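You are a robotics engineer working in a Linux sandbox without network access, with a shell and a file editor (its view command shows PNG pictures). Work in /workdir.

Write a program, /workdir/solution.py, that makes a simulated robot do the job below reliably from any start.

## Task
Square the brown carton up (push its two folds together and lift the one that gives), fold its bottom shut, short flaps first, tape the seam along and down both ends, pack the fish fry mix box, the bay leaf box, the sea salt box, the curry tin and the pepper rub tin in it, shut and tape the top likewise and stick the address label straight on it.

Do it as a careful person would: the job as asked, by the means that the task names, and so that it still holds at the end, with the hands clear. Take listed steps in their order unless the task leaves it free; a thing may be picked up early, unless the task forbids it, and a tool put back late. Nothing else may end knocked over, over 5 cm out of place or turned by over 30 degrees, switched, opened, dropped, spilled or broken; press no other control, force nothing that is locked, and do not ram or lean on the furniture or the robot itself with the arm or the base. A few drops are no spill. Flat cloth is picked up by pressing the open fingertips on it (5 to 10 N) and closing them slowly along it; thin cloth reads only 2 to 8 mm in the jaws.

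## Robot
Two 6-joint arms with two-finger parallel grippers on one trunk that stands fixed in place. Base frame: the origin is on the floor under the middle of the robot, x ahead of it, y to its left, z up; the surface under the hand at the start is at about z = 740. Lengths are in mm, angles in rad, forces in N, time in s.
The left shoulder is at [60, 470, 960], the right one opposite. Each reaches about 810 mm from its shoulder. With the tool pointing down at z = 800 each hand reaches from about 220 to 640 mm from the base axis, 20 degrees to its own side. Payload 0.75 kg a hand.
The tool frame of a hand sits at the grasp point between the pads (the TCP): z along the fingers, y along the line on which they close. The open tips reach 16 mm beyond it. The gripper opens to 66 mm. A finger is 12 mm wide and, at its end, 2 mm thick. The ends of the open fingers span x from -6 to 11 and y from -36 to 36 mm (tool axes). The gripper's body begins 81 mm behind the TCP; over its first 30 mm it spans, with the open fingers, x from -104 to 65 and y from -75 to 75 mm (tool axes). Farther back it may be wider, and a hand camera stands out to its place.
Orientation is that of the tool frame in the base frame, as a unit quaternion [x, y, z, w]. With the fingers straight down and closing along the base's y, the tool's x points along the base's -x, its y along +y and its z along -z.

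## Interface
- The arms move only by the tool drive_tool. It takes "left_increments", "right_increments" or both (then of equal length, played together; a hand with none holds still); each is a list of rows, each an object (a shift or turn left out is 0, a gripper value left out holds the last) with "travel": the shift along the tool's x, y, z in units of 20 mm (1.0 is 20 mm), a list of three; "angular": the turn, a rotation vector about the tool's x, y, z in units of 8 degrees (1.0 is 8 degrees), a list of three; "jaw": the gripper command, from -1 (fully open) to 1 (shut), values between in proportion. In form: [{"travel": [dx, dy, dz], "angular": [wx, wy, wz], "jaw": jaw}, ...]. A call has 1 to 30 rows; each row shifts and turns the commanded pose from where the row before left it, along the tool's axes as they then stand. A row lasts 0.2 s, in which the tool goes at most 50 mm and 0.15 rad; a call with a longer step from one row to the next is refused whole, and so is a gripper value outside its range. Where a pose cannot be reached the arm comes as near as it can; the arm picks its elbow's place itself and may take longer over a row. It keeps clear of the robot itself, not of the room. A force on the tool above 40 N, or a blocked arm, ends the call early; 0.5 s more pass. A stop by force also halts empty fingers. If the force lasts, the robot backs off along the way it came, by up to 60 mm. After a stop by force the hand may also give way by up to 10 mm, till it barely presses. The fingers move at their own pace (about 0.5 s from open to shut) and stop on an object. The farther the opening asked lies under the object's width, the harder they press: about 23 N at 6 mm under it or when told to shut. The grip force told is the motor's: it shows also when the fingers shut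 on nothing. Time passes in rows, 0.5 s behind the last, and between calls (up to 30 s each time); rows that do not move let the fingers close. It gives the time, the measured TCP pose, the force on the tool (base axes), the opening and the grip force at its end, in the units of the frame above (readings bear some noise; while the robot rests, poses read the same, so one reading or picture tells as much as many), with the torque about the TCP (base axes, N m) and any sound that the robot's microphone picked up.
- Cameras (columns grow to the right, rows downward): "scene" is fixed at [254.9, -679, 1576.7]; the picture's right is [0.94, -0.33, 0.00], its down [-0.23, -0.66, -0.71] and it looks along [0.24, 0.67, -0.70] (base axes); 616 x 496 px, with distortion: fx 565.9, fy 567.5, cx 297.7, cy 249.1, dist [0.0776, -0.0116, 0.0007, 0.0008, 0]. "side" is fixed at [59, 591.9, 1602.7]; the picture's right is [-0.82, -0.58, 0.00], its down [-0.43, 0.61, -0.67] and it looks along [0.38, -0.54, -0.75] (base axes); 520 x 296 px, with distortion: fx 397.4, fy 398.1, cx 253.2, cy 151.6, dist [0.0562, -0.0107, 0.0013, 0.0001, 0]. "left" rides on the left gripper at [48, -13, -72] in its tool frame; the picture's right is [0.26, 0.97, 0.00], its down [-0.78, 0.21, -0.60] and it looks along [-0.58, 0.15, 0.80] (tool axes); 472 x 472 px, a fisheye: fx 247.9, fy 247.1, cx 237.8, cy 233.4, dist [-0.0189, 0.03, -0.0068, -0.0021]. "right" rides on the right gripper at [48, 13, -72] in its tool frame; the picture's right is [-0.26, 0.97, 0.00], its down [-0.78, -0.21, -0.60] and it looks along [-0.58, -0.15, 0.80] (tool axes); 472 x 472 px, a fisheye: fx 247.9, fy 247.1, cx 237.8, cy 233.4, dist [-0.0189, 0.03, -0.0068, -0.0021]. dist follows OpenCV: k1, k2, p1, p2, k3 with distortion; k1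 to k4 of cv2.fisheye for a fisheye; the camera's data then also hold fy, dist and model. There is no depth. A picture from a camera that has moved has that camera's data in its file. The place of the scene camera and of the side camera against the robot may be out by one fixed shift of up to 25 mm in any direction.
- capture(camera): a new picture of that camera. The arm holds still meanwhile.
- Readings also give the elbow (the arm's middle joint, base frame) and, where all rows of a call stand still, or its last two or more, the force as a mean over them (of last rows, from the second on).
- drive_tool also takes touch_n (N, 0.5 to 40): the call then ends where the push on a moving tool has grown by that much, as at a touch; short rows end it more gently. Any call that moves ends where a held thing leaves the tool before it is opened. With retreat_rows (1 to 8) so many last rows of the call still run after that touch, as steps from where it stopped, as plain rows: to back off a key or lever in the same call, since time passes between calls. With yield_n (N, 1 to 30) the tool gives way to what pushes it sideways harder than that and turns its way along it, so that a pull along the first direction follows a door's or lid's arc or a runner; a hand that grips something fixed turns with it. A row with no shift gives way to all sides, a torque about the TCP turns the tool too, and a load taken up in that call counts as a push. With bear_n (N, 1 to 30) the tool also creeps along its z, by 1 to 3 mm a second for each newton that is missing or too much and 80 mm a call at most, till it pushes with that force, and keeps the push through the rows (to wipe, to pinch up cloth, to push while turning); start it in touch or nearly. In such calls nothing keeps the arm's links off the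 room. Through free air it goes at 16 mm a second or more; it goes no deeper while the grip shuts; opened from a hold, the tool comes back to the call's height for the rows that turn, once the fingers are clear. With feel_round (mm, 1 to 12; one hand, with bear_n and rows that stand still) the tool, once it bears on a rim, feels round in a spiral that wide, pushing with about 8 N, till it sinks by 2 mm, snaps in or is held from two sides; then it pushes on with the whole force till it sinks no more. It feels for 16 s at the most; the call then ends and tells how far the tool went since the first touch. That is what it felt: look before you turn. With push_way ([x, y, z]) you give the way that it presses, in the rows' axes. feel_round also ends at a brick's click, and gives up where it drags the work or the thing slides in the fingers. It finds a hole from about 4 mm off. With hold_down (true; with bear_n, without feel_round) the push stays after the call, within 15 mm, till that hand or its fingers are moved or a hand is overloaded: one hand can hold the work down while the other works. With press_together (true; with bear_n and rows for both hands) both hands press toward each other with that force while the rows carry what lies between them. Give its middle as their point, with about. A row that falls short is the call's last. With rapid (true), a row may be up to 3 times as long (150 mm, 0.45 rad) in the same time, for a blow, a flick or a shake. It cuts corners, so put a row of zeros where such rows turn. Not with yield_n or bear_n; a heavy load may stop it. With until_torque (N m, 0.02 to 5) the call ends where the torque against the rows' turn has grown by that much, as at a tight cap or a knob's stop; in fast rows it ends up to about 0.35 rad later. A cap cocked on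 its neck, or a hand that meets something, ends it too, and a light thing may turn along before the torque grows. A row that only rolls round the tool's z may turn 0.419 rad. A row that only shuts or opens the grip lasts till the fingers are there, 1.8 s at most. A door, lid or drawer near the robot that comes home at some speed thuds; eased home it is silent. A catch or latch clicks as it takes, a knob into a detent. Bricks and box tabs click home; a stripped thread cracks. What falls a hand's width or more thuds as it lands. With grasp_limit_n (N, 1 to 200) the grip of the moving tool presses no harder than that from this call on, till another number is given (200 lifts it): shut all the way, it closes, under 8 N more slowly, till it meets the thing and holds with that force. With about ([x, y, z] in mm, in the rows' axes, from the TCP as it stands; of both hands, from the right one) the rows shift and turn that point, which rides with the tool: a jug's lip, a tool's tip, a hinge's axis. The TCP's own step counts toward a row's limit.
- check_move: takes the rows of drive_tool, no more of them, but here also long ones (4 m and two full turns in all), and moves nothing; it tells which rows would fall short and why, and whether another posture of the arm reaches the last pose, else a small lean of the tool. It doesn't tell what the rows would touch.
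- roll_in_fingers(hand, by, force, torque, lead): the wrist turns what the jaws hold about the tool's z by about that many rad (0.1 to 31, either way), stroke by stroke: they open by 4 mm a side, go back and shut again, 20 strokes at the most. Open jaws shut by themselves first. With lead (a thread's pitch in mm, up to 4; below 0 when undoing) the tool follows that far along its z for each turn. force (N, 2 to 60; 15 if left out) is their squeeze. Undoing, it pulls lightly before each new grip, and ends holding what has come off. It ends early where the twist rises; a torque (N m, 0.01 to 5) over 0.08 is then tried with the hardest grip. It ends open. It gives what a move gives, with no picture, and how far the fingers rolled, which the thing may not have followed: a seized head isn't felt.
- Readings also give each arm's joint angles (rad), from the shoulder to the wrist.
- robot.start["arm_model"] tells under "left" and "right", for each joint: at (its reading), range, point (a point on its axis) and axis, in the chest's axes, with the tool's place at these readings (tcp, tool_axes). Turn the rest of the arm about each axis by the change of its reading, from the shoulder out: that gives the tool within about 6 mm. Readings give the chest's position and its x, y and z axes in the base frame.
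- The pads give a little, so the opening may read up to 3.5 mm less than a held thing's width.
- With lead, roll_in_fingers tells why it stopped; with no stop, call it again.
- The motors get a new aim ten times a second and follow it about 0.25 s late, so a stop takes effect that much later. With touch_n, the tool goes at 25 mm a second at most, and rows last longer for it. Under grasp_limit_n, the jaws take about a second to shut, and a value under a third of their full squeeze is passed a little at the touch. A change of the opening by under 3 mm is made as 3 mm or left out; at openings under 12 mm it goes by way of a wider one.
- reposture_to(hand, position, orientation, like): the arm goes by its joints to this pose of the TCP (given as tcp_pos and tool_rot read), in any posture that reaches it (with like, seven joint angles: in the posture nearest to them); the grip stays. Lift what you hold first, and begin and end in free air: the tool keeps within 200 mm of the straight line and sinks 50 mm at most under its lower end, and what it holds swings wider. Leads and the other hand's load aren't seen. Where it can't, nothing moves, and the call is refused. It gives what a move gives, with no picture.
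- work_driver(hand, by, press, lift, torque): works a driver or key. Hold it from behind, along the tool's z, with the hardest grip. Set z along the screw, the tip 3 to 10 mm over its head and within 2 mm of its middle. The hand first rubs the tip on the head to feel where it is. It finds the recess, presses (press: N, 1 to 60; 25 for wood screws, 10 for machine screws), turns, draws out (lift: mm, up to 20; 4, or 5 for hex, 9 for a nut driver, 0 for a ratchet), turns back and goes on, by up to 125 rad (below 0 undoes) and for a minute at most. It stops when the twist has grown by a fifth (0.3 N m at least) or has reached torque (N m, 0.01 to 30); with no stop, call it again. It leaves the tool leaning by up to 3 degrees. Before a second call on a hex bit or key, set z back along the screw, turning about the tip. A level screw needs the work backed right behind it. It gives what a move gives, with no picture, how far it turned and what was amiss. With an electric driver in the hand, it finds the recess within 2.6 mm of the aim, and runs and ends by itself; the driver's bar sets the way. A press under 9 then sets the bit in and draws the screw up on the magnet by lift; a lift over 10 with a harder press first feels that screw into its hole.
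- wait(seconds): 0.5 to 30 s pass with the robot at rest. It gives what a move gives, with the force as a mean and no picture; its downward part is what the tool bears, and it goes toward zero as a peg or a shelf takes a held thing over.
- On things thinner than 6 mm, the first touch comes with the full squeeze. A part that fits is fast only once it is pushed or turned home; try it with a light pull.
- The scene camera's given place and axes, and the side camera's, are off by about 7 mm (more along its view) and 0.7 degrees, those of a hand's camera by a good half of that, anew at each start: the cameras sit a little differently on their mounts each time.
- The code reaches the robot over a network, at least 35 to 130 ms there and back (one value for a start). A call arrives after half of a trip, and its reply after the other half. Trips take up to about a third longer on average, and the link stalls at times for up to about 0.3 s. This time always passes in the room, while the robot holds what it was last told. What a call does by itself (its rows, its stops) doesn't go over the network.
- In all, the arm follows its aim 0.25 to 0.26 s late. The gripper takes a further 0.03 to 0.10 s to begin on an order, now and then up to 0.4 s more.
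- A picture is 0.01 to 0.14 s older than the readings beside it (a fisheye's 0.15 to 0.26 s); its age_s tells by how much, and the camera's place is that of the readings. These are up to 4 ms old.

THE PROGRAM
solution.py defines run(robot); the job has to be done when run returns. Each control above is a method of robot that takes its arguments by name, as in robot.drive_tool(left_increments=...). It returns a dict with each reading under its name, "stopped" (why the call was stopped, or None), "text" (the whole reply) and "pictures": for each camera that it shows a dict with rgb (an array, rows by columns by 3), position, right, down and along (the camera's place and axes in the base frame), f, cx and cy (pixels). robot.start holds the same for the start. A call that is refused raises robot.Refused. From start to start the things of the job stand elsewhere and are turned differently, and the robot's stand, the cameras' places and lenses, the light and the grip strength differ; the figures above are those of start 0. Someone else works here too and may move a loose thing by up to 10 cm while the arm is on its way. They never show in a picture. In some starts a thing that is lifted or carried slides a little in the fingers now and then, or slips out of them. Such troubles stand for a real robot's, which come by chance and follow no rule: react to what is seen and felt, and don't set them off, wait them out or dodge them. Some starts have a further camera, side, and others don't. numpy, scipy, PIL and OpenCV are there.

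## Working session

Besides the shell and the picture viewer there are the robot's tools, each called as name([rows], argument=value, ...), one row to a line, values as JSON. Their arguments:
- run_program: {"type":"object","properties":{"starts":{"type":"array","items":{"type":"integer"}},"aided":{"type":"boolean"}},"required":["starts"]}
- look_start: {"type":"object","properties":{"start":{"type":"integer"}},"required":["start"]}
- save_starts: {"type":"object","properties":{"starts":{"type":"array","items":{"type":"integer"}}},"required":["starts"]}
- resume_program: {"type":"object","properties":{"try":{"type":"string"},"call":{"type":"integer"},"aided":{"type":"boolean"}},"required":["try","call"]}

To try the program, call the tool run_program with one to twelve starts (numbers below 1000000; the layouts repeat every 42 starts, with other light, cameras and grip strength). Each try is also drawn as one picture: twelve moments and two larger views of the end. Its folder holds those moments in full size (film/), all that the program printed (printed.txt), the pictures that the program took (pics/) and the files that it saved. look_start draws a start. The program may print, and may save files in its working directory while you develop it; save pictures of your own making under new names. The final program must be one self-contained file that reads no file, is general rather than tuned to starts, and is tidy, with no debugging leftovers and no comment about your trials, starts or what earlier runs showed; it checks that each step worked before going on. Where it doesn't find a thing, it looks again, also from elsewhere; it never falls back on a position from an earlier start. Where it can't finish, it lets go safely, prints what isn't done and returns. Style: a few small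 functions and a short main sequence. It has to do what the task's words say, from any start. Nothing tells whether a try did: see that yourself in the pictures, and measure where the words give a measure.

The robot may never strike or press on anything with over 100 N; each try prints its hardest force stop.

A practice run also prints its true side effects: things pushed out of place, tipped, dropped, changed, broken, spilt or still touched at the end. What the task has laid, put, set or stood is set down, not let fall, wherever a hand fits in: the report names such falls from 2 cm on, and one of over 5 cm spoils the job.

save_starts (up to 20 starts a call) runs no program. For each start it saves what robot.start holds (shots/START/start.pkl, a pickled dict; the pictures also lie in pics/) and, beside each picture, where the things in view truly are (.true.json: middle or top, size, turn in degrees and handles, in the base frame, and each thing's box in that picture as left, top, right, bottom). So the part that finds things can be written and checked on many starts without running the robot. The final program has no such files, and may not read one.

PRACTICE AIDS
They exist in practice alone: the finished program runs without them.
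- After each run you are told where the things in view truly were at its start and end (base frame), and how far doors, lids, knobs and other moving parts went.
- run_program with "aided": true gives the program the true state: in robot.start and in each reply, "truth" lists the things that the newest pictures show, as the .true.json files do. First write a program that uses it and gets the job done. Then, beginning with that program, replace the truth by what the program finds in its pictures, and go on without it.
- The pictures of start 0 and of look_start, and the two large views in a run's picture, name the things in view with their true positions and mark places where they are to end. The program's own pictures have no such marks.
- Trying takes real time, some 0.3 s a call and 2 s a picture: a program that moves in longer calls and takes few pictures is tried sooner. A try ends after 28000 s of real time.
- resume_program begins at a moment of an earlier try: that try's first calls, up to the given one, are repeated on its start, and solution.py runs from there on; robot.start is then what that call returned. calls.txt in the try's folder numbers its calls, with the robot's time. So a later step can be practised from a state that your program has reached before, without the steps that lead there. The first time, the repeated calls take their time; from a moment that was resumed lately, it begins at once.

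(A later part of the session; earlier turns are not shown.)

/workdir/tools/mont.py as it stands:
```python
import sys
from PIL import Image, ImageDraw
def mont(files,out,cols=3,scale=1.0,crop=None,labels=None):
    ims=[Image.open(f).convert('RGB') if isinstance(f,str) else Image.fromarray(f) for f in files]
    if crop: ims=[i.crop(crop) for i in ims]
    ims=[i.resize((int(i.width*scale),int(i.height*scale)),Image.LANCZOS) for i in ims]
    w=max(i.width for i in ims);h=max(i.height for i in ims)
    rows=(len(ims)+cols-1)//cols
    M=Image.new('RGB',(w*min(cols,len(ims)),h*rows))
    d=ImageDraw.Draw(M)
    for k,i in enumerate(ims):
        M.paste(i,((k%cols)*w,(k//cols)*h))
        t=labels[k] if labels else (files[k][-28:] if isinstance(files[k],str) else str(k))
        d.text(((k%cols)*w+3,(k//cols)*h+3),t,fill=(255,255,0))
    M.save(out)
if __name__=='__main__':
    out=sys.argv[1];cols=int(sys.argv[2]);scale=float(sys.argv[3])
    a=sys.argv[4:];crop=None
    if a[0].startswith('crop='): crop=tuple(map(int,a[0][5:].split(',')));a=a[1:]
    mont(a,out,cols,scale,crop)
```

```bash
cd /workdir; cat src/30_calibrate.py src/40_square.py src/45_flaps.py src/50_gun.py src/dev.py
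```

```text
# ---------------------------------------------------------------- the flat carton and self-calibration

def flat_edges():
    """Points on the flat carton's top face: place, inward direction, and kind (0 rim, 1 slot, 2 crease)."""
    lines = []
    for s in (1, -1):
        lines += [((-110, s * 131.5, 6.9), (42, s * 131.5, 12.7), -s * Y, 0),
                  ((58, s * 135.5, 13.5), (282, s * 135.5, 13), -s * Y, 0),
                  ((287, s * 55, 12.5), (287, s * 130, 12.5), -X, 0),
                  ((-117, s * 55, 6.5), (-117, s * 125, 6.5), X, 0),
                  ((50, s * 55, 13), (50, s * 125, 13), X, 1),
                  ((-110, s * 46.5, 6.9), (42, s * 46.5, 12.7), Y, 2),
                  ((58, s * 50.5, 13.5), (282, s * 50.5, 13), Y, 2)]
    points = np.vstack([np.linspace(a, b, 14) for a, b, _, _ in lines])
    return points, np.repeat([line[2] for line in lines], 14, 0), np.repeat([line[3] for line in lines], 14)


def profiles(view, image, points, inward, along, reach):
    """An image sampled across edges: the profiles, their offsets, and the pixels with their normals."""
    pixels = view.project(points)
    tangent = view.project(points + along) - pixels
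    tangent /= np.linalg.norm(tangent, axis=1, keepdims=True) + 1e-9
    normal = tangent[:, ::-1] * [-1, 1]
    normal *= np.where((normal * (view.project(points + inward) - pixels)).sum(1) < 0, -1, 1)[:, None]
    offsets = np.arange(-reach - 2, reach + 2.01, 0.25)
    across = pixels[:, None] + offsets[:, None] * normal[:, None]
    values = np.mean([view.sample(image, across + d * tangent[:, None]) for d in range(-2, 3)], axis=0)
    return values, offsets[8:-8], pixels, normal


def gripper_mask(view):
    """Where a picture is dull and grey, as the robot is."""
    rgb = cv2.GaussianBlur(view.rgb, (0, 0), 1).astype(np.float32)
    dull = (rgb[..., 0] - rgb[..., 2] < 12) & (rgb[..., 1] < 150)
    return cv2.dilate(cv2.morphologyEx(dull.astype(np.uint8), cv2.MORPH_OPEN, np.ones((7, 7))), np.ones((9, 9)))


def sight_flat(view, flat, reach):
    """Camera pose relative to the flat carton, with the information matrix of (shift, turn), or None."""
    grey = cv2.GaussianBlur(view.rgb[..., :2].mean(-1).astype(np.float32), (0, 0), 0.7)
    hidden, (points, inward, kind) = gripper_mask(view), flat_edges()
    start, x = inv(flat) @ view.T, np.zeros(6)

    def camera(x):
        return view.moved(pose(start[:3, 3] + x[:3], rot(x[3:]) @ start[:3, :3]))

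    card = np.median(view.sample(grey, camera(x).project(points + 25 * inward)))
    for reach in [r for r in (26, 22, 18, 12, 8, 4, 2.5, 2.5) if r <= reach]:
        values, offsets, pixels, normal = profiles(camera(x), grey, points, inward, np.cross(inward, Z), reach)
        step = (values[:, 12:-4] - values[:, 4:-12]) * ((values[:, 16:] > 0.75 * card) | (reach <= 4))
        line = (values[:, :-16] + values[:, 16:]) / 2 - values[:, 8:-8]
        score = np.where((kind == 0)[:, None], step, line)
        found = pixels + offsets[score.argmax(1), None] * normal
        ok = (score.max(1) > np.where(kind == 2, 3, 18)) & view.inside(found) & ((kind == 0) | (reach <= 4))
        ok &= view.sample(hidden, found) == 0
        if ok.sum() < 20:
            return None
        fit = least_squares(
            lambda x: np.r_[((camera(x).project(points[ok]) - found[ok]) * normal[ok]).sum(1), x[:3] / 30, x[3:] / 0.1],
            x, loss="cauchy", f_scale=max(0.4, reach / 6), x_scale=[1, 1, 1, 0.003, 0.003, 0.003])
        x = fit.x
    if (abs(fit.fun) < 0.7).sum() < max(70, 0.7 * ok.sum()):
        return None
    return camera(x).T, fit.jac.T @ fit.jac


def solve_calibration(rig, sights, flat):
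    """Fit both arms' terms and the flat carton's place to the sights. Returns the place and each sight's misfit."""
    n = len(SPREAD)
    floor = np.diag([0.7] * 3 + [0.1 * DEG] * 3) ** 2
    for _ in range(4):
        H = np.diag(np.r_[SPREAD, SPREAD, 100, 100, 1] ** -2.0)
        g = -H @ np.r_[rig.left.terms, rig.right.terms, 0, 0, 0]
        misfits = []
        for arm, view, relative, information in sights:
            believed, seen = view.recalibrated(arm).T, flat @ relative
            error = np.r_[(seen - believed)[:3, 3], rotvec(seen @ inv(believed))]
            lever = np.block([[np.eye(3), -skew((believed - view.tool)[:3, 3])], [np.zeros((3, 3)), np.eye(3)]])
            A = np.zeros((6, 2 * n + 3))
            first = rig.arms.index(arm) * n
            A[:, first:first + n] = np.hstack([lever @ arm.basis(view.q), np.kron(np.eye(2), believed[:3, :3])])
            A[:2, -3:-1], A[:, -1] = -np.eye(2), -np.r_[np.cross(Z, (seen - flat)[:3, 3]), Z]
            B = np.kron(np.eye(2), flat[:3, :3])
            W = np.linalg.inv(B @ np.linalg.inv(information) @ B.T * 0.5 + floor)
            misfits.append(np.sqrt(error @ W @ error / 6))
            H, g = H + A.T @ W @ A, g + A.T @ W @ error
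        step = np.linalg.solve(H, g)
        rig.left.terms, rig.right.terms = rig.left.terms + step[:n], rig.right.terms + step[n:2 * n]
        flat = placed(*(flat[:2, 3] + step[-3:-1]), yaw_of(flat) + step[-1])
    return flat, np.array(misfits)


def gaze(eye, target, roll):
    """Tool pose that aims the hand's camera from about `eye` at `target`; at roll 0 the camera is uppermost."""
    along = unit(np.subtract(target, eye))
    return tool(eye, along, np.cross(along, Z)) @ turn(Z, roll) @ turn(Y, 0.5) @ shift(-48, 0, 72)


def calibration_poses(arm, target):
    """Varied poses, high over the table, from which the hand's camera sees the whole flat carton."""
    poses = []
    for x, y, z, roll in ((380, 200, 1130, 0), (330, 330, 1030, -50), (470, 260, 1050, -80), (430, 150, 1150, -130),
                          (300, 220, 1060, 40), (400, 310, 1000, 80), (470, 210, 1100, 120), (340, 150, 1130, 150),
                          (420, 250, 1020, 20), (300, 290, 1120, -20)):
        eye = np.array([x, arm.side * y + 0.5 * target[1], z])
        poses.append(gaze(eye, target, arm.side * roll * DEG))
    return poses


def calibrate(rig, flat):
    """Find the arms' and cameras' errors from views of the flat carton. Returns the carton's place."""
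    sights = []
    middle = apply(flat, (85, 0, 0))
    for k, poses in enumerate(zip(*[calibration_poses(arm, middle) for arm in rig.arms])):
        goals = {arm: T for arm, T in zip(rig.arms, poses) if arm.slack(T) > 0.1}
        if goals:
            rig.swing(goals)
            rig.note(rig.robot.wait(seconds=0.5))
        for arm in goals:
            view = rig.look(arm)
            sight = sight_flat(view, flat, 26 if k < 3 else 12)
            if sight:
                sights.append((arm, view, *sight))
                flat, misfits = solve_calibration(rig, sights, flat)
    print("misfits", np.round(misfits, 1))
    for name in rig.fixed:
        view = rig.look(name)
        sight = sight_flat(view, flat, 22)
        if sight:
            rig.fixed[name] = flat @ sight[0] @ inv(view.T)
    return flat



# ---------------------------------------------------------------- squaring the carton up

LONG, SHORT = 240.0, 170.0
SQUEEZE, WALL_YIELD = 16.0, 220.0


def diagonal(opening):
    """Distance between the two folds when the walls stand open by this angle."""
    return np.hypot(LONG + SHORT * np.cos(opening), SHORT * np.sin(opening))


def fold_tip(arm):
    """Edge of the outer fingertip, which pushes on a fold."""
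    return np.array([4.0, 33.0 * arm.side, 16.0])


def at_fold(frame, arm, a, z, lean):
    """Open hand, leaning outward, with its outer fingertip at (a, 0, z) of a frame."""
    s, c = arm.side * np.sin(lean), np.cos(lean)
    return frame @ tool(np.array([a, 0, z]), (s, 0, -c), -np.array([c, 0, s]), fold_tip(arm))


def between_folds(rig, frame, opening, leans, raised=0.0, force=None):
    """Goals that hold the carton open by its folds, which lie on the frame's x axis."""
    span = diagonal(opening)
    if force is None:
        force = min(SQUEEZE, WALL_YIELD * span / (LONG * SHORT * np.sin(opening)))
    return {arm: arm.pressing(at_fold(frame, arm, -arm.side * (span / 2 + 1), 0, lean * DEG)
                              @ turn(Y, -raised * DEG, fold_tip(arm) + 7 * X), frame[:3, 0] * arm.side * force)
            for arm, lean in zip(rig.arms, leans)}


def fold_span(rig):
    left, right = (apply(arm.pose, fold_tip(arm)) for arm in rig.arms)
    return np.linalg.norm(left - right)


# ---------------------------------------------------------------- flaps
# Box frame: origin in the middle between the walls, x along the seam toward the left hand, z up.

def heading(azimuth):
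    return np.array([np.cos(azimuth), np.sin(azimuth), 0.0])


def fingertips(p, outward, elevation, normal):
    """Hand, camera up, that comes from `outward` at an elevation and touches a face of that normal at p."""
    T = tool(p, -outward * np.cos(elevation) - Z * np.sin(elevation), np.cross(Z, outward))
    return T @ shift(-np.clip(4 - 40 * (T[:3, 0] @ normal), -3, 11), 0, -16)


def on_flap(hinge, out, angle, radius):
    """Point on a flap's outer face, and its normal, when it is folded in by `angle`."""
    normal = out * np.cos(angle) + Z * np.sin(angle)
    return hinge + radius * (Z * np.cos(angle) - out * np.sin(angle)) + 2 * normal, normal


def on_short_flap(box, arm, angle):
    out = arm.side * X
    p, normal = on_flap(122 * out + 46.5 * Z, out, angle, 58)
    return box @ fingertips(p, out, np.interp(angle, [0, 2.4], [40, 72]) * DEG, normal)


def on_long_flap(box, arm, angle):
    out = -arm.side * Y
    p, normal = on_flap(87 * out + 50.5 * Z, out, angle, 68)
    return box @ fingertips(p, arm.side * heading(np.interp(angle, [0, 1], [-10, 5]) * DEG), 30 * DEG, normal)


def on_end_walls(rig, box, height, room=0.0, force=0.0):
    """Goals for shut fingertips on the two end walls."""
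    goals = {}
    for arm in rig.arms:
        normal = arm.side * box[:3, 0]
        outward = unit(normal + 2 * arm.side * Y)
        T = fingertips(apply(box, (arm.side * (124 + room), 0, height)), outward, 25 * DEG, normal)
        goals[arm] = arm.pressing(T, -force * normal)
    return goals


def path(goals):
    """From a list of goals for each arm to a list for each arm."""
    return {arm: [goal[arm] for goal in goals] for arm in goals[0]}


# ---------------------------------------------------------------- the tape gun
# Gun frame: x to the nose, z up along the roller while the gun lies on its side, origin on the table.

ROLLER = np.array([139.5, -47.5, 0.0])
ROLLER_RADIUS = 12.0
GUN_MID = 29.0
GUN_GRIP = tool(np.array([-52, -14, 29.0]), -Z, Y)


def gun_rolled(lying, t, heading):
    """The gun part t of the way from lying to standing on its roller, whose lower rim stays in place."""
    rim = apply(lying, ROLLER - ROLLER_RADIUS * Y)
    yaw = yaw_of(lying) + (heading - yaw_of(lying)) * t * t
    return (pose(rim, rot(Z * yaw)) @ turn(X, 80 * DEG * t) @ shift(y=ROLLER_RADIUS)
            @ turn(Z, -60 * DEG * t) @ pose(-ROLLER))


def gun_upright(centre, travel, pitch):
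    """The gun with its roller's middle at `centre`, to be drawn along `travel`, the handle raised by `pitch`."""
    frame = pose(centre, np.column_stack([-travel, Z, np.cross(-travel, Z)]))
    return frame @ turn(Z, -pitch) @ pose(-ROLLER - GUN_MID * Z)

# ---- DEV HARNESS
import pickle, base64, time, traceback
np.set_printoptions(precision=1, suppress=True, linewidth=200)
class Tap:
    def __init__(s, robot, n0=0):
        s.r=robot; s.n=n0; s.start=robot.start; s.Refused=robot.Refused; s.truth={}; s.t=robot.start.get('time_s'); s.keep(robot.start); s.log=[]
    def keep(s, rep):
        s.now={t['name']:t for t in rep.get('truth',[])}
        s.truth.update(s.now); s.t=rep.get('time_s',s.t)
    def __getattr__(s, name):
        def f(**kw):
            rep=getattr(s.r,name)(**kw); s.n+=1; s.keep(rep)
            s.log.append((s.n,name,{k:v for k,v in rep.items() if k not in('pictures','text')}))
            if rep.get('stopped'): print('  [%d] STOPPED'%s.n, rep['stopped'][:75])
            extra=[l for l in rep.get('text','').split('\n') if l and not l.startswith(('time_s','left_','right_','chest','taken','left joints','right joints','stopped','stops so far'))]
            if extra: print('  [%d]'%s.n, ' | '.join(extra)[:260])
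            return rep
        return f
def save(rig, job, tag=''):
    st=dict(arms={a.name:{k:v for k,v in a.__dict__.items()} for a in rig.arms}, rig={k:v for k,v in rig.__dict__.items() if k not in('robot','reply','left','right','arms')}, job=dict(job.__dict__), truth=rig.robot.truth)
    pickle.dump(st,open('state_%d.pkl'%rig.robot.n,'wb')); print('== CHECKPOINT',tag,'call',rig.robot.n,'t',rig.robot.t)
class Bag: pass
_note=Rig.note; DATA=[]
def _n(s,rep):
    r=_note(s,rep)
    if not r:
        for a in s.arms: DATA.append((s.robot.n,a.name,a.aim,a.read,a.q,a.force,rep[a.name+'_torque']))
    return r
Rig.note=_n
def boot(robot):
    if STATE is None: return Rig(Tap(robot)), (Job() if 'Job' in globals() else Bag())
    st=pickle.loads(base64.b64decode(STATE)); tap=Tap(robot,CALL0); tap.truth={**st['truth'],**tap.truth}
    rig=object.__new__(Rig); rig.robot=tap; rig.reply=robot.start
    for n in('left','right'):
        a=object.__new__(Arm); a.__dict__.update(st['arms'][n]); setattr(rig,n,a)
    rig.arms=(rig.left,rig.right); rig.__dict__.update(st['rig']); job=Job() if 'Job' in globals() else Bag(); job.__dict__.update(st['job'])
    return rig, job
def true_place(rig,name):
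    t=rig.robot.truth[name]; return placed(*t['centre'][:2],t['yaw']*DEG)
def tell(rig,tag=''):
    T=rig.robot.now; c=T.get('brown carton',{})
    ab=lambda n:''.join(w[0] for w in n.split()[2:]).upper()
    print('[%d] %s'%(rig.robot.n,tag),'C',c.get('centre'),c.get('yaw'),c.get('tilt'),' '.join('%s=%d'%(ab(n),t['now']) for n,t in sorted(T.items()) if 'now' in t and n.startswith('brown') and abs(t['now'])>=1),
          '| L',rig.left.pose[:3,3].round().astype(int),rig.left.force.round().astype(int),round(rig.left.opening),'R',rig.right.pose[:3,3].round().astype(int),rig.right.force.round().astype(int),round(rig.right.opening))
def snap(rig,*cams):
    return [rig.look(c) for c in (cams or ('scene',))]
def run(robot):
    import contextlib
    with open('out.txt','w') as f, contextlib.redirect_stdout(f):
        rig,job=boot(robot)
        try: experiment(rig,job)
        except Exception: print(traceback.format_exc()[-900:])
        save(rig,job,'end')
    pickle.dump(rig.robot.log,open('log.pkl','wb')); pickle.dump(DATA,open('data.pkl','wb'))
def true_box(rig,up=False):
    T=rig.robot.truth; c=T['brown carton']; u=np.array([np.cos(c['yaw']*DEG),np.sin(c['yaw']*DEG),0]); th=T['brown carton left wall']['now']*DEG
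    n=np.cross(Z,u)*(-1 if up else 1); p=np.array(c['centre'])+n*(2+85*np.sin(th))+u*85*np.cos(th)
    return placed(p[0],p[1],np.arctan2(-u[1],-u[0]),p[2])
def flaps(rig,t=''):
    T=rig.robot.now; c=T.get('brown carton',{})
    ab=lambda n:''.join(w[0] for w in n.split()[2:]).upper()
    print(rig.robot.n,t,'C',c.get('centre'),c.get('yaw'),c.get('tilt'),' '.join('%s=%.0f'%(ab(n),v['now']) for n,v in sorted(T.items()) if 'now' in v and n.startswith('brown') and abs(v['now'])>=1 and ab(n) not in('BW','RW')))
def track(rig,box,fn,goals,t='',**kw):
    w=path(goals); print('    slack',[round(float(min(a.slack(T) for T in w[a])),2) for a in w],end=' ')
    rig.move(w,**kw); flaps(rig,t)
```

```bash
cd /workdir; tools/last.sh; tools/pics.sh 2 1.2 side 2; cat exp/fl3.py exp/fl2.py exp/sq21.py; cat tools/last.sh tools/pics.sh tools/build.py
```

```text
## /workdir/runs/041_start27
 slack [0.41, 0.77] 70 at C [317, -130, 876] -74.0 90 BBF=-1 FBF=-1 LBF=89 LW=88 RBF=65
 [-10.5 8.6 1.1] [ 1.9 -0.1 3. ] [array([ 7., -111., 111.]), array([ -6., 110., 111.])]
 slack [0.47, 0.79] 71 long 10 C [329, -144, 876] -69.0 90 BBF=3 FBF=8 LBF=83 LW=89 RBF=65
 [14.5 -6.4 0. ] [-9.3 -5.2 -1.1] [array([ 8., -104., 111.]), array([ 3., 84., 117.])]
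 slack [0.43, 0.9] 72 long 20 C [342, -148, 876] -64.0 90 BBF=3 FBF=8 LBF=82 LW=89 RBF=65
 [16.5 -1.8 -0.4] [-12.3 -11.4 1. ] [array([ 14., -113., 111.]), array([ 1., 72., 118.])]
 slack [0.35, 0.95] 73 long 30 C [353, -145, 876] -62.0 90 BBF=3 BTF=3 FBF=9 LBF=82 LW=89 RBF=65
 [17.5 2.5 1.2] [-16. -14. 6.1] [array([ 22., -125., 111.]), array([ 1., 62., 118.])]
 slack [0.22, 0.95] [74] STOPPED stopped in row 2 (left hand): the arm was blocked (hand on something outsid
74 long 45 C [375, -146, 876] -55.0 90 BBF=2 BTF=1 FBF=6 LBF=82 LW=88 RBF=65
 [-7.5 7.5 -1. ] [ 6.3 1.7 -0.6] [array([ 36., -140., 114.]), array([ -2., 46., 113.])]
 slack [0.11, 0.87] [75] STOPPED stopped in row 10 (left hand): the arm was blocked (hand on something outsi
75 long 60 C [385, -145, 876] -53.0 90 BBF=3 FBF=8 FTF=-2 LBF=81 LW=89 RBF=66
 [-0.7 1.5 1.6] [4.7 0.9 1.2] [array([ 41., -150., 118.]), array([ -2., 38., 111.])]
 slack [0.05, 0.78] [76] STOPPED stopped in row 10 (left hand): the arm was blocked (hand on something outsi
76 long 90 C [390, -143, 876] -53.0 90 BBF=3 FBF=8 FTF=-3 LBF=81 LW=89 RBF=66
 [-0.4 -0.2 0.2] [2.8 0.8 1.3] [array([ 45., -156., 119.]), array([ -0., 32., 110.])]
 slack [0.04, 0.77] [78] STOPPED stopped in row 11 (right hand): the force on the tool passed its limit at 4
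78 long 95 C [398, -138, 876] -52.0 90 BBF=3 FBF=8 FTF=-2 LBF=81 LW=89 RBF=66
 [-1.8 2.8 1.3] [ 0.9 -0.1 1.9] [array([ 52., -166., 120.]), array([ 1., 28., 109.])]
 slack [0.07, 0.82] [79] STOPPED stopped in row 11 (left hand): the arm was blocked (hand on something outsi
79 long 30 C [399, -141, 876] -51.0 90 BBF=3 FBF=7 LBF=80 LW=89 RBF=66
 [ 2.3 -1. 1.4] [ 0.8 -0.9 2.6] [array([ 50., -162., 121.]), array([ -0., 25., 109.])]
81 C [403, -140, 876] -48.0 90 LBF=73 LW=88 RBF=66
== CHECKPOINT end call 81 t 124.7
def experiment(rig,job):
    L,R=rig.arms; B=job.box
    go=lambda g,t,**k:(track(rig,0,0,g,t,**k),print('      ',L.force,R.force,[apply(inv(B)@a.pose,(4,0,16)).round() for a in rig.arms]))
    long=lambda f:{a:on_long_flap(B,a,f*DEG) for a in rig.arms}
    rig.move({a:shift(z=35,y=20*a.side)@T for a,T in long(-18).items()},openings={L:0,R:0}); go([long(-18)],'at')
    for fs in((0,10),(20,),(30,),(45,),(60,),(75,90),(95,),(75,60,45,30)):
        go([long(f) for f in fs],'long %d'%fs[-1],speed=60)
        if fs[-1] in(90,): snap(rig,'side')
    rig.move({a:shift(z=50,y=a.side*60)@a.goal for a in rig.arms}); snap(rig,'side'); flaps(rig)
def experiment(rig,job):
    L,R=rig.arms; F=job.flat; m0=apply(F,(85,-2,0))
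    def st(t,z,th,f=None):
        c=m0+t*(np.array([400,-110,740])-m0); psi=40*t
        return between_folds(rig,placed(c[0],c[1],(psi-90)*DEG)@shift(z=z)@turn(X,-90*DEG),th*DEG,(90-18*t,90+24*t),24,f)
    go=lambda g,t,**k:track(rig,0,0,g,t,**k)
    go([st(t,148,76+24*t) for t in np.linspace(.125,1,8)],'yawed',speed=80)
    go([st(1,139,100)],'down',speed=40); go([st(1,139,th,0) for th in(80,45)],'free',speed=50)
    B=true_box(rig); print(B[:3,3],yaw_of(B)/DEG); 
    rig.move({a:shift(z=40)@a.goal@shift(z=-40) for a in rig.arms},openings={L:30,R:30}); save(rig,job,'yawed')
    short=lambda f:{a:on_short_flap(B,a,f*DEG) for a in rig.arms}
    go([short(-30)],'at')
    for fs in((0,15,30),(45,60),(75,90),(75,60,45),(60,75,90,105,120),(105,90,75,60),(75,90,105,120,135),(120,105,90,75,60)):
        go([short(f) for f in fs],'short %d'%fs[-1],speed=70)
        if fs[-1]==90: snap(rig,'side')
    rig.move({a:shift(z=110)@a.goal for a in rig.arms}); snap(rig,'side'); job.box=B=true_box(rig); save(rig,job,'short')
def experiment(rig,job):
    L,R=rig.arms; F0=job.flat; F=F0@shift(y=-2)
    def tip(a): return apply(inv(F)@a.pose,fold_tip(a))
    def show(t=''):
        T=rig.robot.now; c=T.get('brown carton',{}); d=fold_span(rig)-2
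        print(rig.robot.n,t,tip(L),tip(R),'D %.1f th %.1f'%(d,np.arccos(np.clip((d*d-240**2-170**2)/2/240/170,-1,1))/DEG),T.get('brown carton left wall',{}).get('now'),c.get('centre'),c.get('yaw'),c.get('tilt'))
    ends={L:(-120,3.5),R:(290,9.5)}; lean=18*DEG
    at=lambda arm,out,z:at_fold(F,arm,ends[arm][0]-arm.side*out,z,lean)
    rig.swing({a:at(a,9,100) for a in rig.arms},openings={L:66,R:66})
    rig.move({a:at(a,9,20) for a in rig.arms})
    floor={}
    for a in rig.arms:
        rig.move({a:at(a,9,-15)},speed=20,touch_n=8); floor[a]=tip(a)[2]-0.7
    show('touch')
    g={a:at(a,4,floor[a]+ends[a][1]) for a in rig.arms}; rig.move(g,speed=40); rig.settle(g,0.7); show('at')
    g={a:at(a,-1,floor[a]+ends[a][1]) for a in rig.arms}
    rig.move({a:a.pressing(T,F[:3,0]*a.side*SQUEEZE) for a,T in g.items()},speed=40); show('squeezed')
    def go(states,speed=100,f=None,t=''):
        ways={L:[],R:[]}
        for z,psi,th,leans,roll,e in states:
            D=F@shift(85,0,z)@turn(X,-roll*DEG)@turn(Y,-psi*DEG)
            for a,T in between_folds(rig,D,th*DEG,leans,e,f).items(): ways[a].append(T)
        rig.move(ways,speed=speed); show(t+str(states[-1][:3]))
        T=rig.robot.now; print('     mid',[apply(inv(F),T['brown carton '+n]['centre']).round() for n in('left wall','right wall') if 'brown carton '+n in T])
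    go([(19,4,7,(17,22),0,0)],40); go([(42,5.6,18,(26,28),0,0)],50); save(rig,job,'crack')
    go([(85,0,28,(50,50),0,0),(135,0,38,(90,90),0,0)]+[(135+45*np.sin(r*DEG),0,38+r/3.5,(90,90),r,0) for r in (15,30,45,60,75,90)]+[(165,0,70,(90,90),90,12),(146,0,76,(90,90),90,24)],130)
    save(rig,job,'up')
    for top,low in ((90,40),(114,55),(135,70)):
        go([(146,0,top,(90,90),90,24),(141,0,top,(90,90),90,24)],60)
        if top==90: rig.note(rig.robot.wait(seconds=30)); show('held')
        for th in np.linspace(top,low,5)[1:]: go([(141,0,th,(90,90),90,24)],60,0,'  rel')
    rig.note(rig.robot.wait(seconds=10)); show(); snap(rig,'scene')
#!/bin/bash
# print printed.txt of the newest run(s)
n=$(ls /workdir/runs | tail -1 | cut -d_ -f1); for d in /workdir/runs/${n}_*; do echo "## $d"; cut -c1-${1:-260} $d/out.txt $d/printed.txt 2>/dev/null| sed "s/np.float64//g; s/\.0,/,/g; s/\.0\]/]/g; s/  */ /g"; done
#!/bin/bash
# pics.sh cols scale [pattern] [lastN]: montage of the newest run's pictures
d=${RUN:-$(ls -d /workdir/runs/* | tail -1)}
python3 /workdir/tools/mont.py /workdir/v/a.png $1 $2 $(ls $d/pics/*${3}*.png | grep -v '/000_' | tail -${4:-12})
#!/usr/bin/env python3
# build.py [exp/file.py [run_dir call]]  -> solution.py  (no args: final program)
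import sys,glob,base64
src=''.join(open(f).read() for f in sorted(glob.glob('/workdir/src/[0-9]*.py')))
if len(sys.argv)>1:
    st='None';c=0
    if len(sys.argv)>2:
        c=int(sys.argv[3]); st=repr(base64.b64encode(open(f'/workdir/runs/{sys.argv[2]}/state_{c}.pkl','rb').read()).decode())
    src+=open('/workdir/src/dev.py').read()+f'\nSTATE={st}\nCALL0={c}\n'+open(sys.argv[1]).read()
compile(src,'s','exec'); open('/workdir/solution.py','w').write(src)
```

View /workdir/v/a.png

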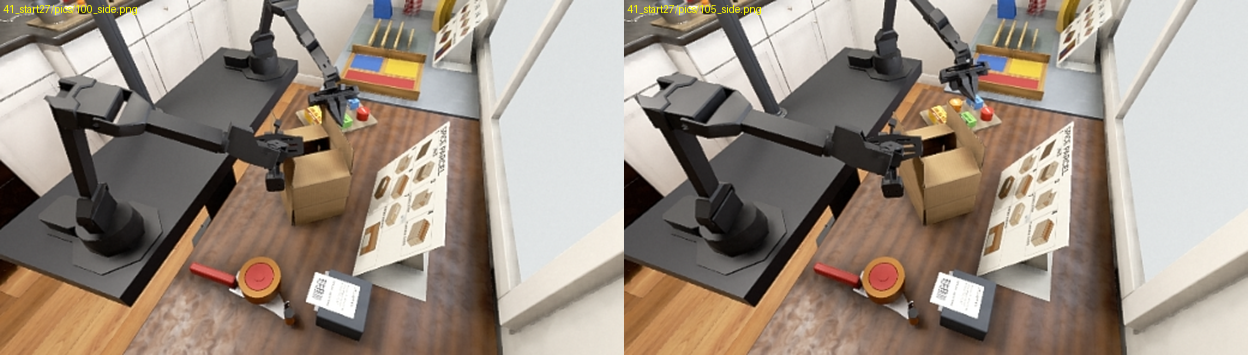

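View /workdir/runs/041_start27/film.png

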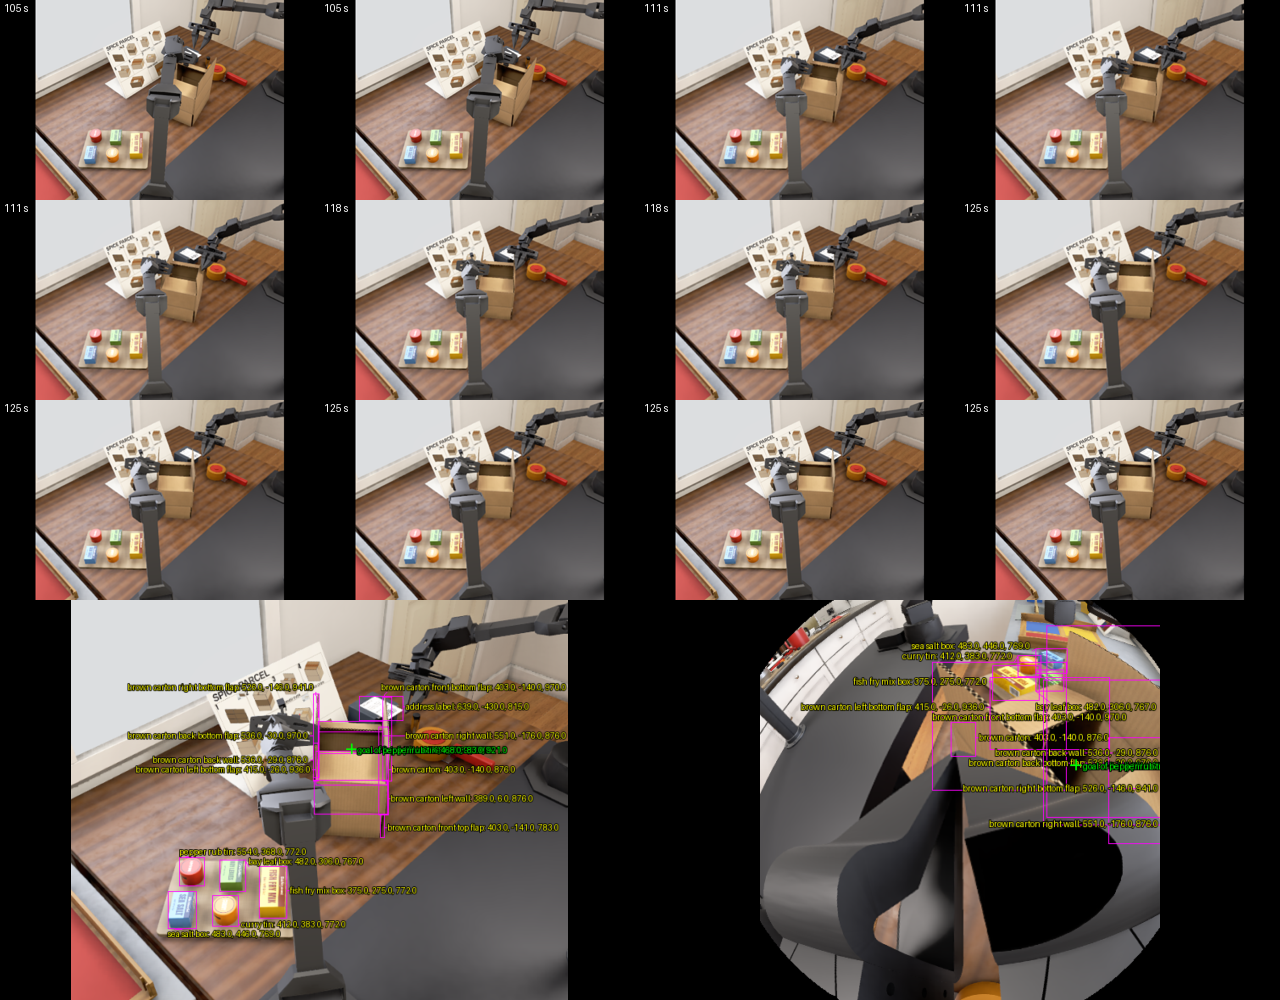

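```bash
cd /workdir; cat runs/039_start27/out.txt | cut -c1-200; ls start0 start0/pics; cat tools/clear.py
```

```text
    slack [0.36, 0.41] 53 yawed C [316.0, -129.0, 876.0] -90.0 90 FTF=1 LW=100
    slack [0.35, 0.39] 54 down C [318.0, -130.0, 876.0] -90.0 90 FTF=1 LW=101
    slack [0.28, 0.28] 55 free C [316.0, -94.0, 876.0] -77.0 90 FTF=1 LW=66
[ 401.3 -110.4  876. ] 103.0
== CHECKPOINT yawed call 56 t 84.8
    slack [0.31, 0.82] 57 at C [316.0, -94.0, 876.0] -77.0 90 FTF=1 LW=66
    slack [0.31, 0.85] 58 short 30 C [321.0, -112.0, 876.0] -76.0 90 BBF=-4 BTF=3 FBF=-4 LBF=19 LW=71
    slack [0.5, 0.95] 59 short 60 C [321.0, -128.0, 876.0] -76.0 90 BBF=-2 BTF=1 FBF=-2 FTF=1 LBF=56 LW=86
    slack [0.41, 0.91] 60 short 90 C [322.0, -130.0, 876.0] -76.0 90 BBF=-2 BTF=1 FBF=-2 LBF=82 LW=88
    slack [0.46, 0.93] 62 short 45 C [318.0, -129.0, 876.0] -74.0 90 BBF=-1 FBF=-2 LBF=56 LW=86 RBF=48
    slack [0.36, 0.86] 63 short 120 C [321.0, -131.0, 876.0] -74.0 90 BBF=-2 FBF=-2 LBF=112 LW=88 RBF=113
    slack [0.38, 0.89] 64 short 60 C [317.0, -131.0, 876.0] -74.0 90 BBF=-1 FBF=-1 LBF=75 LW=87 RBF=67
    slack [0.35, 0.85] 65 short 135 C [317.0, -130.0, 876.0] -74.0 90 BBF=-1 LBF=124 LW=88 RBF=125
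    slack [0.36, 0.86] 66 short 60 C [317.0, -129.0, 876.0] -74.0 90 BBF=-1 FBF=-1 LBF=89 LW=88 RBF=66
== CHECKPOINT short call 68 t 105.0
== CHECKPOINT end call 68 t 105.0
start0:
pics

start0/pics:
000_left.json
000_left.png
000_right.json
000_right.png
000_scene.json
000_scene.png
000_side.json
000_side.png
# offline clearance model (exec after lib.py)
def box_pts(lo,hi,step=7):
    g=[np.linspace(a,b,max(2,int(np.ceil((b-a)/step))+1)) for a,b in zip(lo,hi)]
    P=np.stack(np.meshgrid(*g,indexing='ij'),-1).reshape(-1,3)
    return P[((P==np.array(lo))|(P==np.array(hi))).any(1)]
BODY=[((-30,-76,-106),(25,76,-77)),((35,-25,-111),(65,25,-62)),((-104,-28,-132),(-58,28,-90)),((-60,-35,-135),(35,35,-100)),((-28,-28,-215),(28,28,-135))]
_body=np.vstack([box_pts(a,b,9) for a,b in BODY])
def finger_pts(opening,zmax=16):
    P=[]
    for z in np.arange(zmax,-78,-4.):
        x0,x1=np.interp(-z,[-16,60,78],[-3,-28,-28]),np.interp(-z,[-16,60,78],[11,33,25])
        t=np.interp(-z,[-16,6,40],[2.5,7,26])
        for x in np.linspace(x0,x1,5):
            for s in(1,-1): P+=[(x,s*opening/2,z),(x,s*(opening/2+t),z)]
    return np.array(P)
def hand_pts(opening,zmax=16): return np.vstack([finger_pts(opening,zmax),_body])
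def sd_box(P,T,lo,hi):
    Q=apply(inv(T),P); d=np.maximum(np.array(lo)-Q,Q-np.array(hi))
    return np.linalg.norm(np.maximum(d,0),axis=1)+np.minimum(d.max(1),0)
def carton_boxes(C,short=(0,0),long=(0,0),below=85):
    """C: body centre, x seam, z up. angles in deg for (+,-) sides"""
    B={'w+x':(C,(120,-85,-50-below),(124,85,46.5)),'w-x':(C,(-124,-85,-50-below),(-120,85,46.5)),'w+y':(C,(-120,85,-50-below),(120,89,50.5)),'w-y':(C,(-120,-89,-50-below),(120,-85,50.5))}
    for s,a,b,n in zip((1,-1),short,long,'+-'):
        B['s'+n]=(C@shift(s*122,0,46.5)@turn(Y,-s*a*DEG),(-2,-82,0),(2,82,85))
        B['l'+n]=(C@shift(0,s*87,50.5)@turn(X,s*b*DEG),(-118,-2,0),(118,2,85))
    return B
def clear(T,boxes,opening=66,zmax=16):
    P=apply(T,hand_pts(opening,zmax)); return {k:sd_box(P,*b).min() for k,b in boxes.items()}
def hands_clear(A,B,oa=66,ob=66):
    P=apply(A,hand_pts(oa)); Q=apply(B,hand_pts(ob))
    from scipy.spatial import cKDTree
    return cKDTree(P).query(Q)[0].min()
rig0=Rig(Fake(27)); AL,AR=rig0.arms
```

```bash
cd /workdir; cat tools/lib.py; cat exp/gun4.py; ls exp
```

```text
import glob,json,pickle,sys
from PIL import Image
sys.path.insert(0,'/workdir/tools')
from mont import mont
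for _f in sorted(glob.glob('/workdir/src/[0-9]*.py')): exec(compile(open(_f).read(),_f,'exec'))
np.set_printoptions(precision=2,suppress=True,linewidth=200)
class Fake:
    def __init__(s,n=0): s.start=pickle.load(open(f'/workdir/shots/{n}/start.pkl','rb'))
def loadpic(path):
    d=json.load(open(path.replace('.png','.json'))); d['rgb']=np.array(Image.open(path).convert('RGB')); return d
def asview(d):
    v=object.__new__(View); v.__dict__.update(d); return v
def rect(v,o,ex,ey,w,h,res=1.0,gain=1.0,step=None):
    U,V=np.meshgrid((np.arange(int(w/res))-w/res/2)*res,(np.arange(int(h/res))-h/res/2)*res)
    m=v.project(np.array(o,float)+U[...,None]*np.array(ex,float)+V[...,None]*np.array(ey,float)).astype(np.float32)
    im=cv2.remap(v.rgb,m[...,0],m[...,1],cv2.INTER_CUBIC); im=(255*(im/255.)**(1/gain)).astype(np.uint8)
    if step:
        H,W=im.shape[:2]; o=im.copy()
        for k in range(-60,61):
            x=int(W/2+k*step/res);y=int(H/2+k*step/res); c=(0,255,255) if k%5==0 else (255,255,255)
            cv2.line(o,(x,0),(x,H),c,1);cv2.line(o,(0,y),(W,y),c,1)
        im=cv2.addWeighted(im,.7,o,.3,0)
    return im
def newest(): 
    return sorted(glob.glob('/workdir/runs/*'))[-1]
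def gt(rig,tag,H=GUN_GRIP):
    R=rig.right; t=rig.robot.now.get('red tape gun',{}); G=R.pose@inv(H)
    print(rig.robot.n,tag,t.get('centre'),t.get('yaw'),t.get('tilt'),'exp',apply(G,(0,0,29)),'roller',apply(G,ROLLER+29*Z),'F',R.force,rig.reply['right_torque'],R.opening, [k for k in rig.robot.now if 'tape' in k and k!='red tape gun'])
def experiment(rig,job):
    L,R=rig.arms; H=GUN_GRIP
    G=true_place(rig,'red tape gun'); F=job.flat
    hold=lambda z: F@tool(np.array([-90,0,z]),(0.3,0,-1),Y,(4,0,16))
    rig.swing({L:hold(120),R:shift(z=120)@G@H})
    rig.move({R:shift(z=40)@G@H,L:hold(25)},openings={R:50})
    rig.move({R:G@H},speed=60); rig.settle({R:G@H})
    rig.grip({R:0}); gt(rig,'shut'); snap(rig,R)
    G=R.pose@inv(H); G=placed(*G[:2,3],yaw_of(G))
    for ts in((.1,.2,.3),(.4,.5,.6),(.7,.8),(.9,1)):
        rig.move({R:[gun_rolled(G,t,-30*DEG)@H for t in ts]},speed=120); gt(rig,'t%.1f'%ts[-1])
    snap(rig,'side')
    tr=np.array([-.707,.707,0])
    rig.move({R:shift(z=30)@R.goal}); gt(rig,'lift')
    rig.move({R:gun_upright(np.array([530,-420,880.]),tr,75*DEG)@H}); gt(rig,'upright'); snap(rig,R,'side')
    rig.move({L:hold(-20)},speed=25,touch_n=8); rig.move({L:shift(z=-8)@L.goal})
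    rig.move({R:gun_upright(np.array([490,-290,800.]),tr,75*DEG)@H}); gt(rig,'above'); snap(rig,L)
    save(rig,job,'above')
    rig.move({R:gun_upright(np.array([490,-290,750.]),tr,75*DEG)@H},speed=25,touch_n=8); gt(rig,'touch')
    for k in range(5):
        rig.move({R:pose(tr*25-Z*(3 if k==0 else 0))@R.goal},speed=50); gt(rig,'pull')
    snap(rig,R,'side','scene')
fing.py
fl1.py
fl2.py
fl3.py
gun1.py
gun2.py
gun3.py
gun4.py
gun5.py
keep.py
sq1.py
sq10.py
sq11.py
sq12.py
sq13.py
sq14.py
sq15.py
sq16.py
sq17.py
sq18.py
sq19.py
sq2.py
sq20.py
sq21.py
sq3.py
sq4.py
sq5.py
sq6.py
sq7.py
sq8.py
sq9.py
touch.py
x0.py
```

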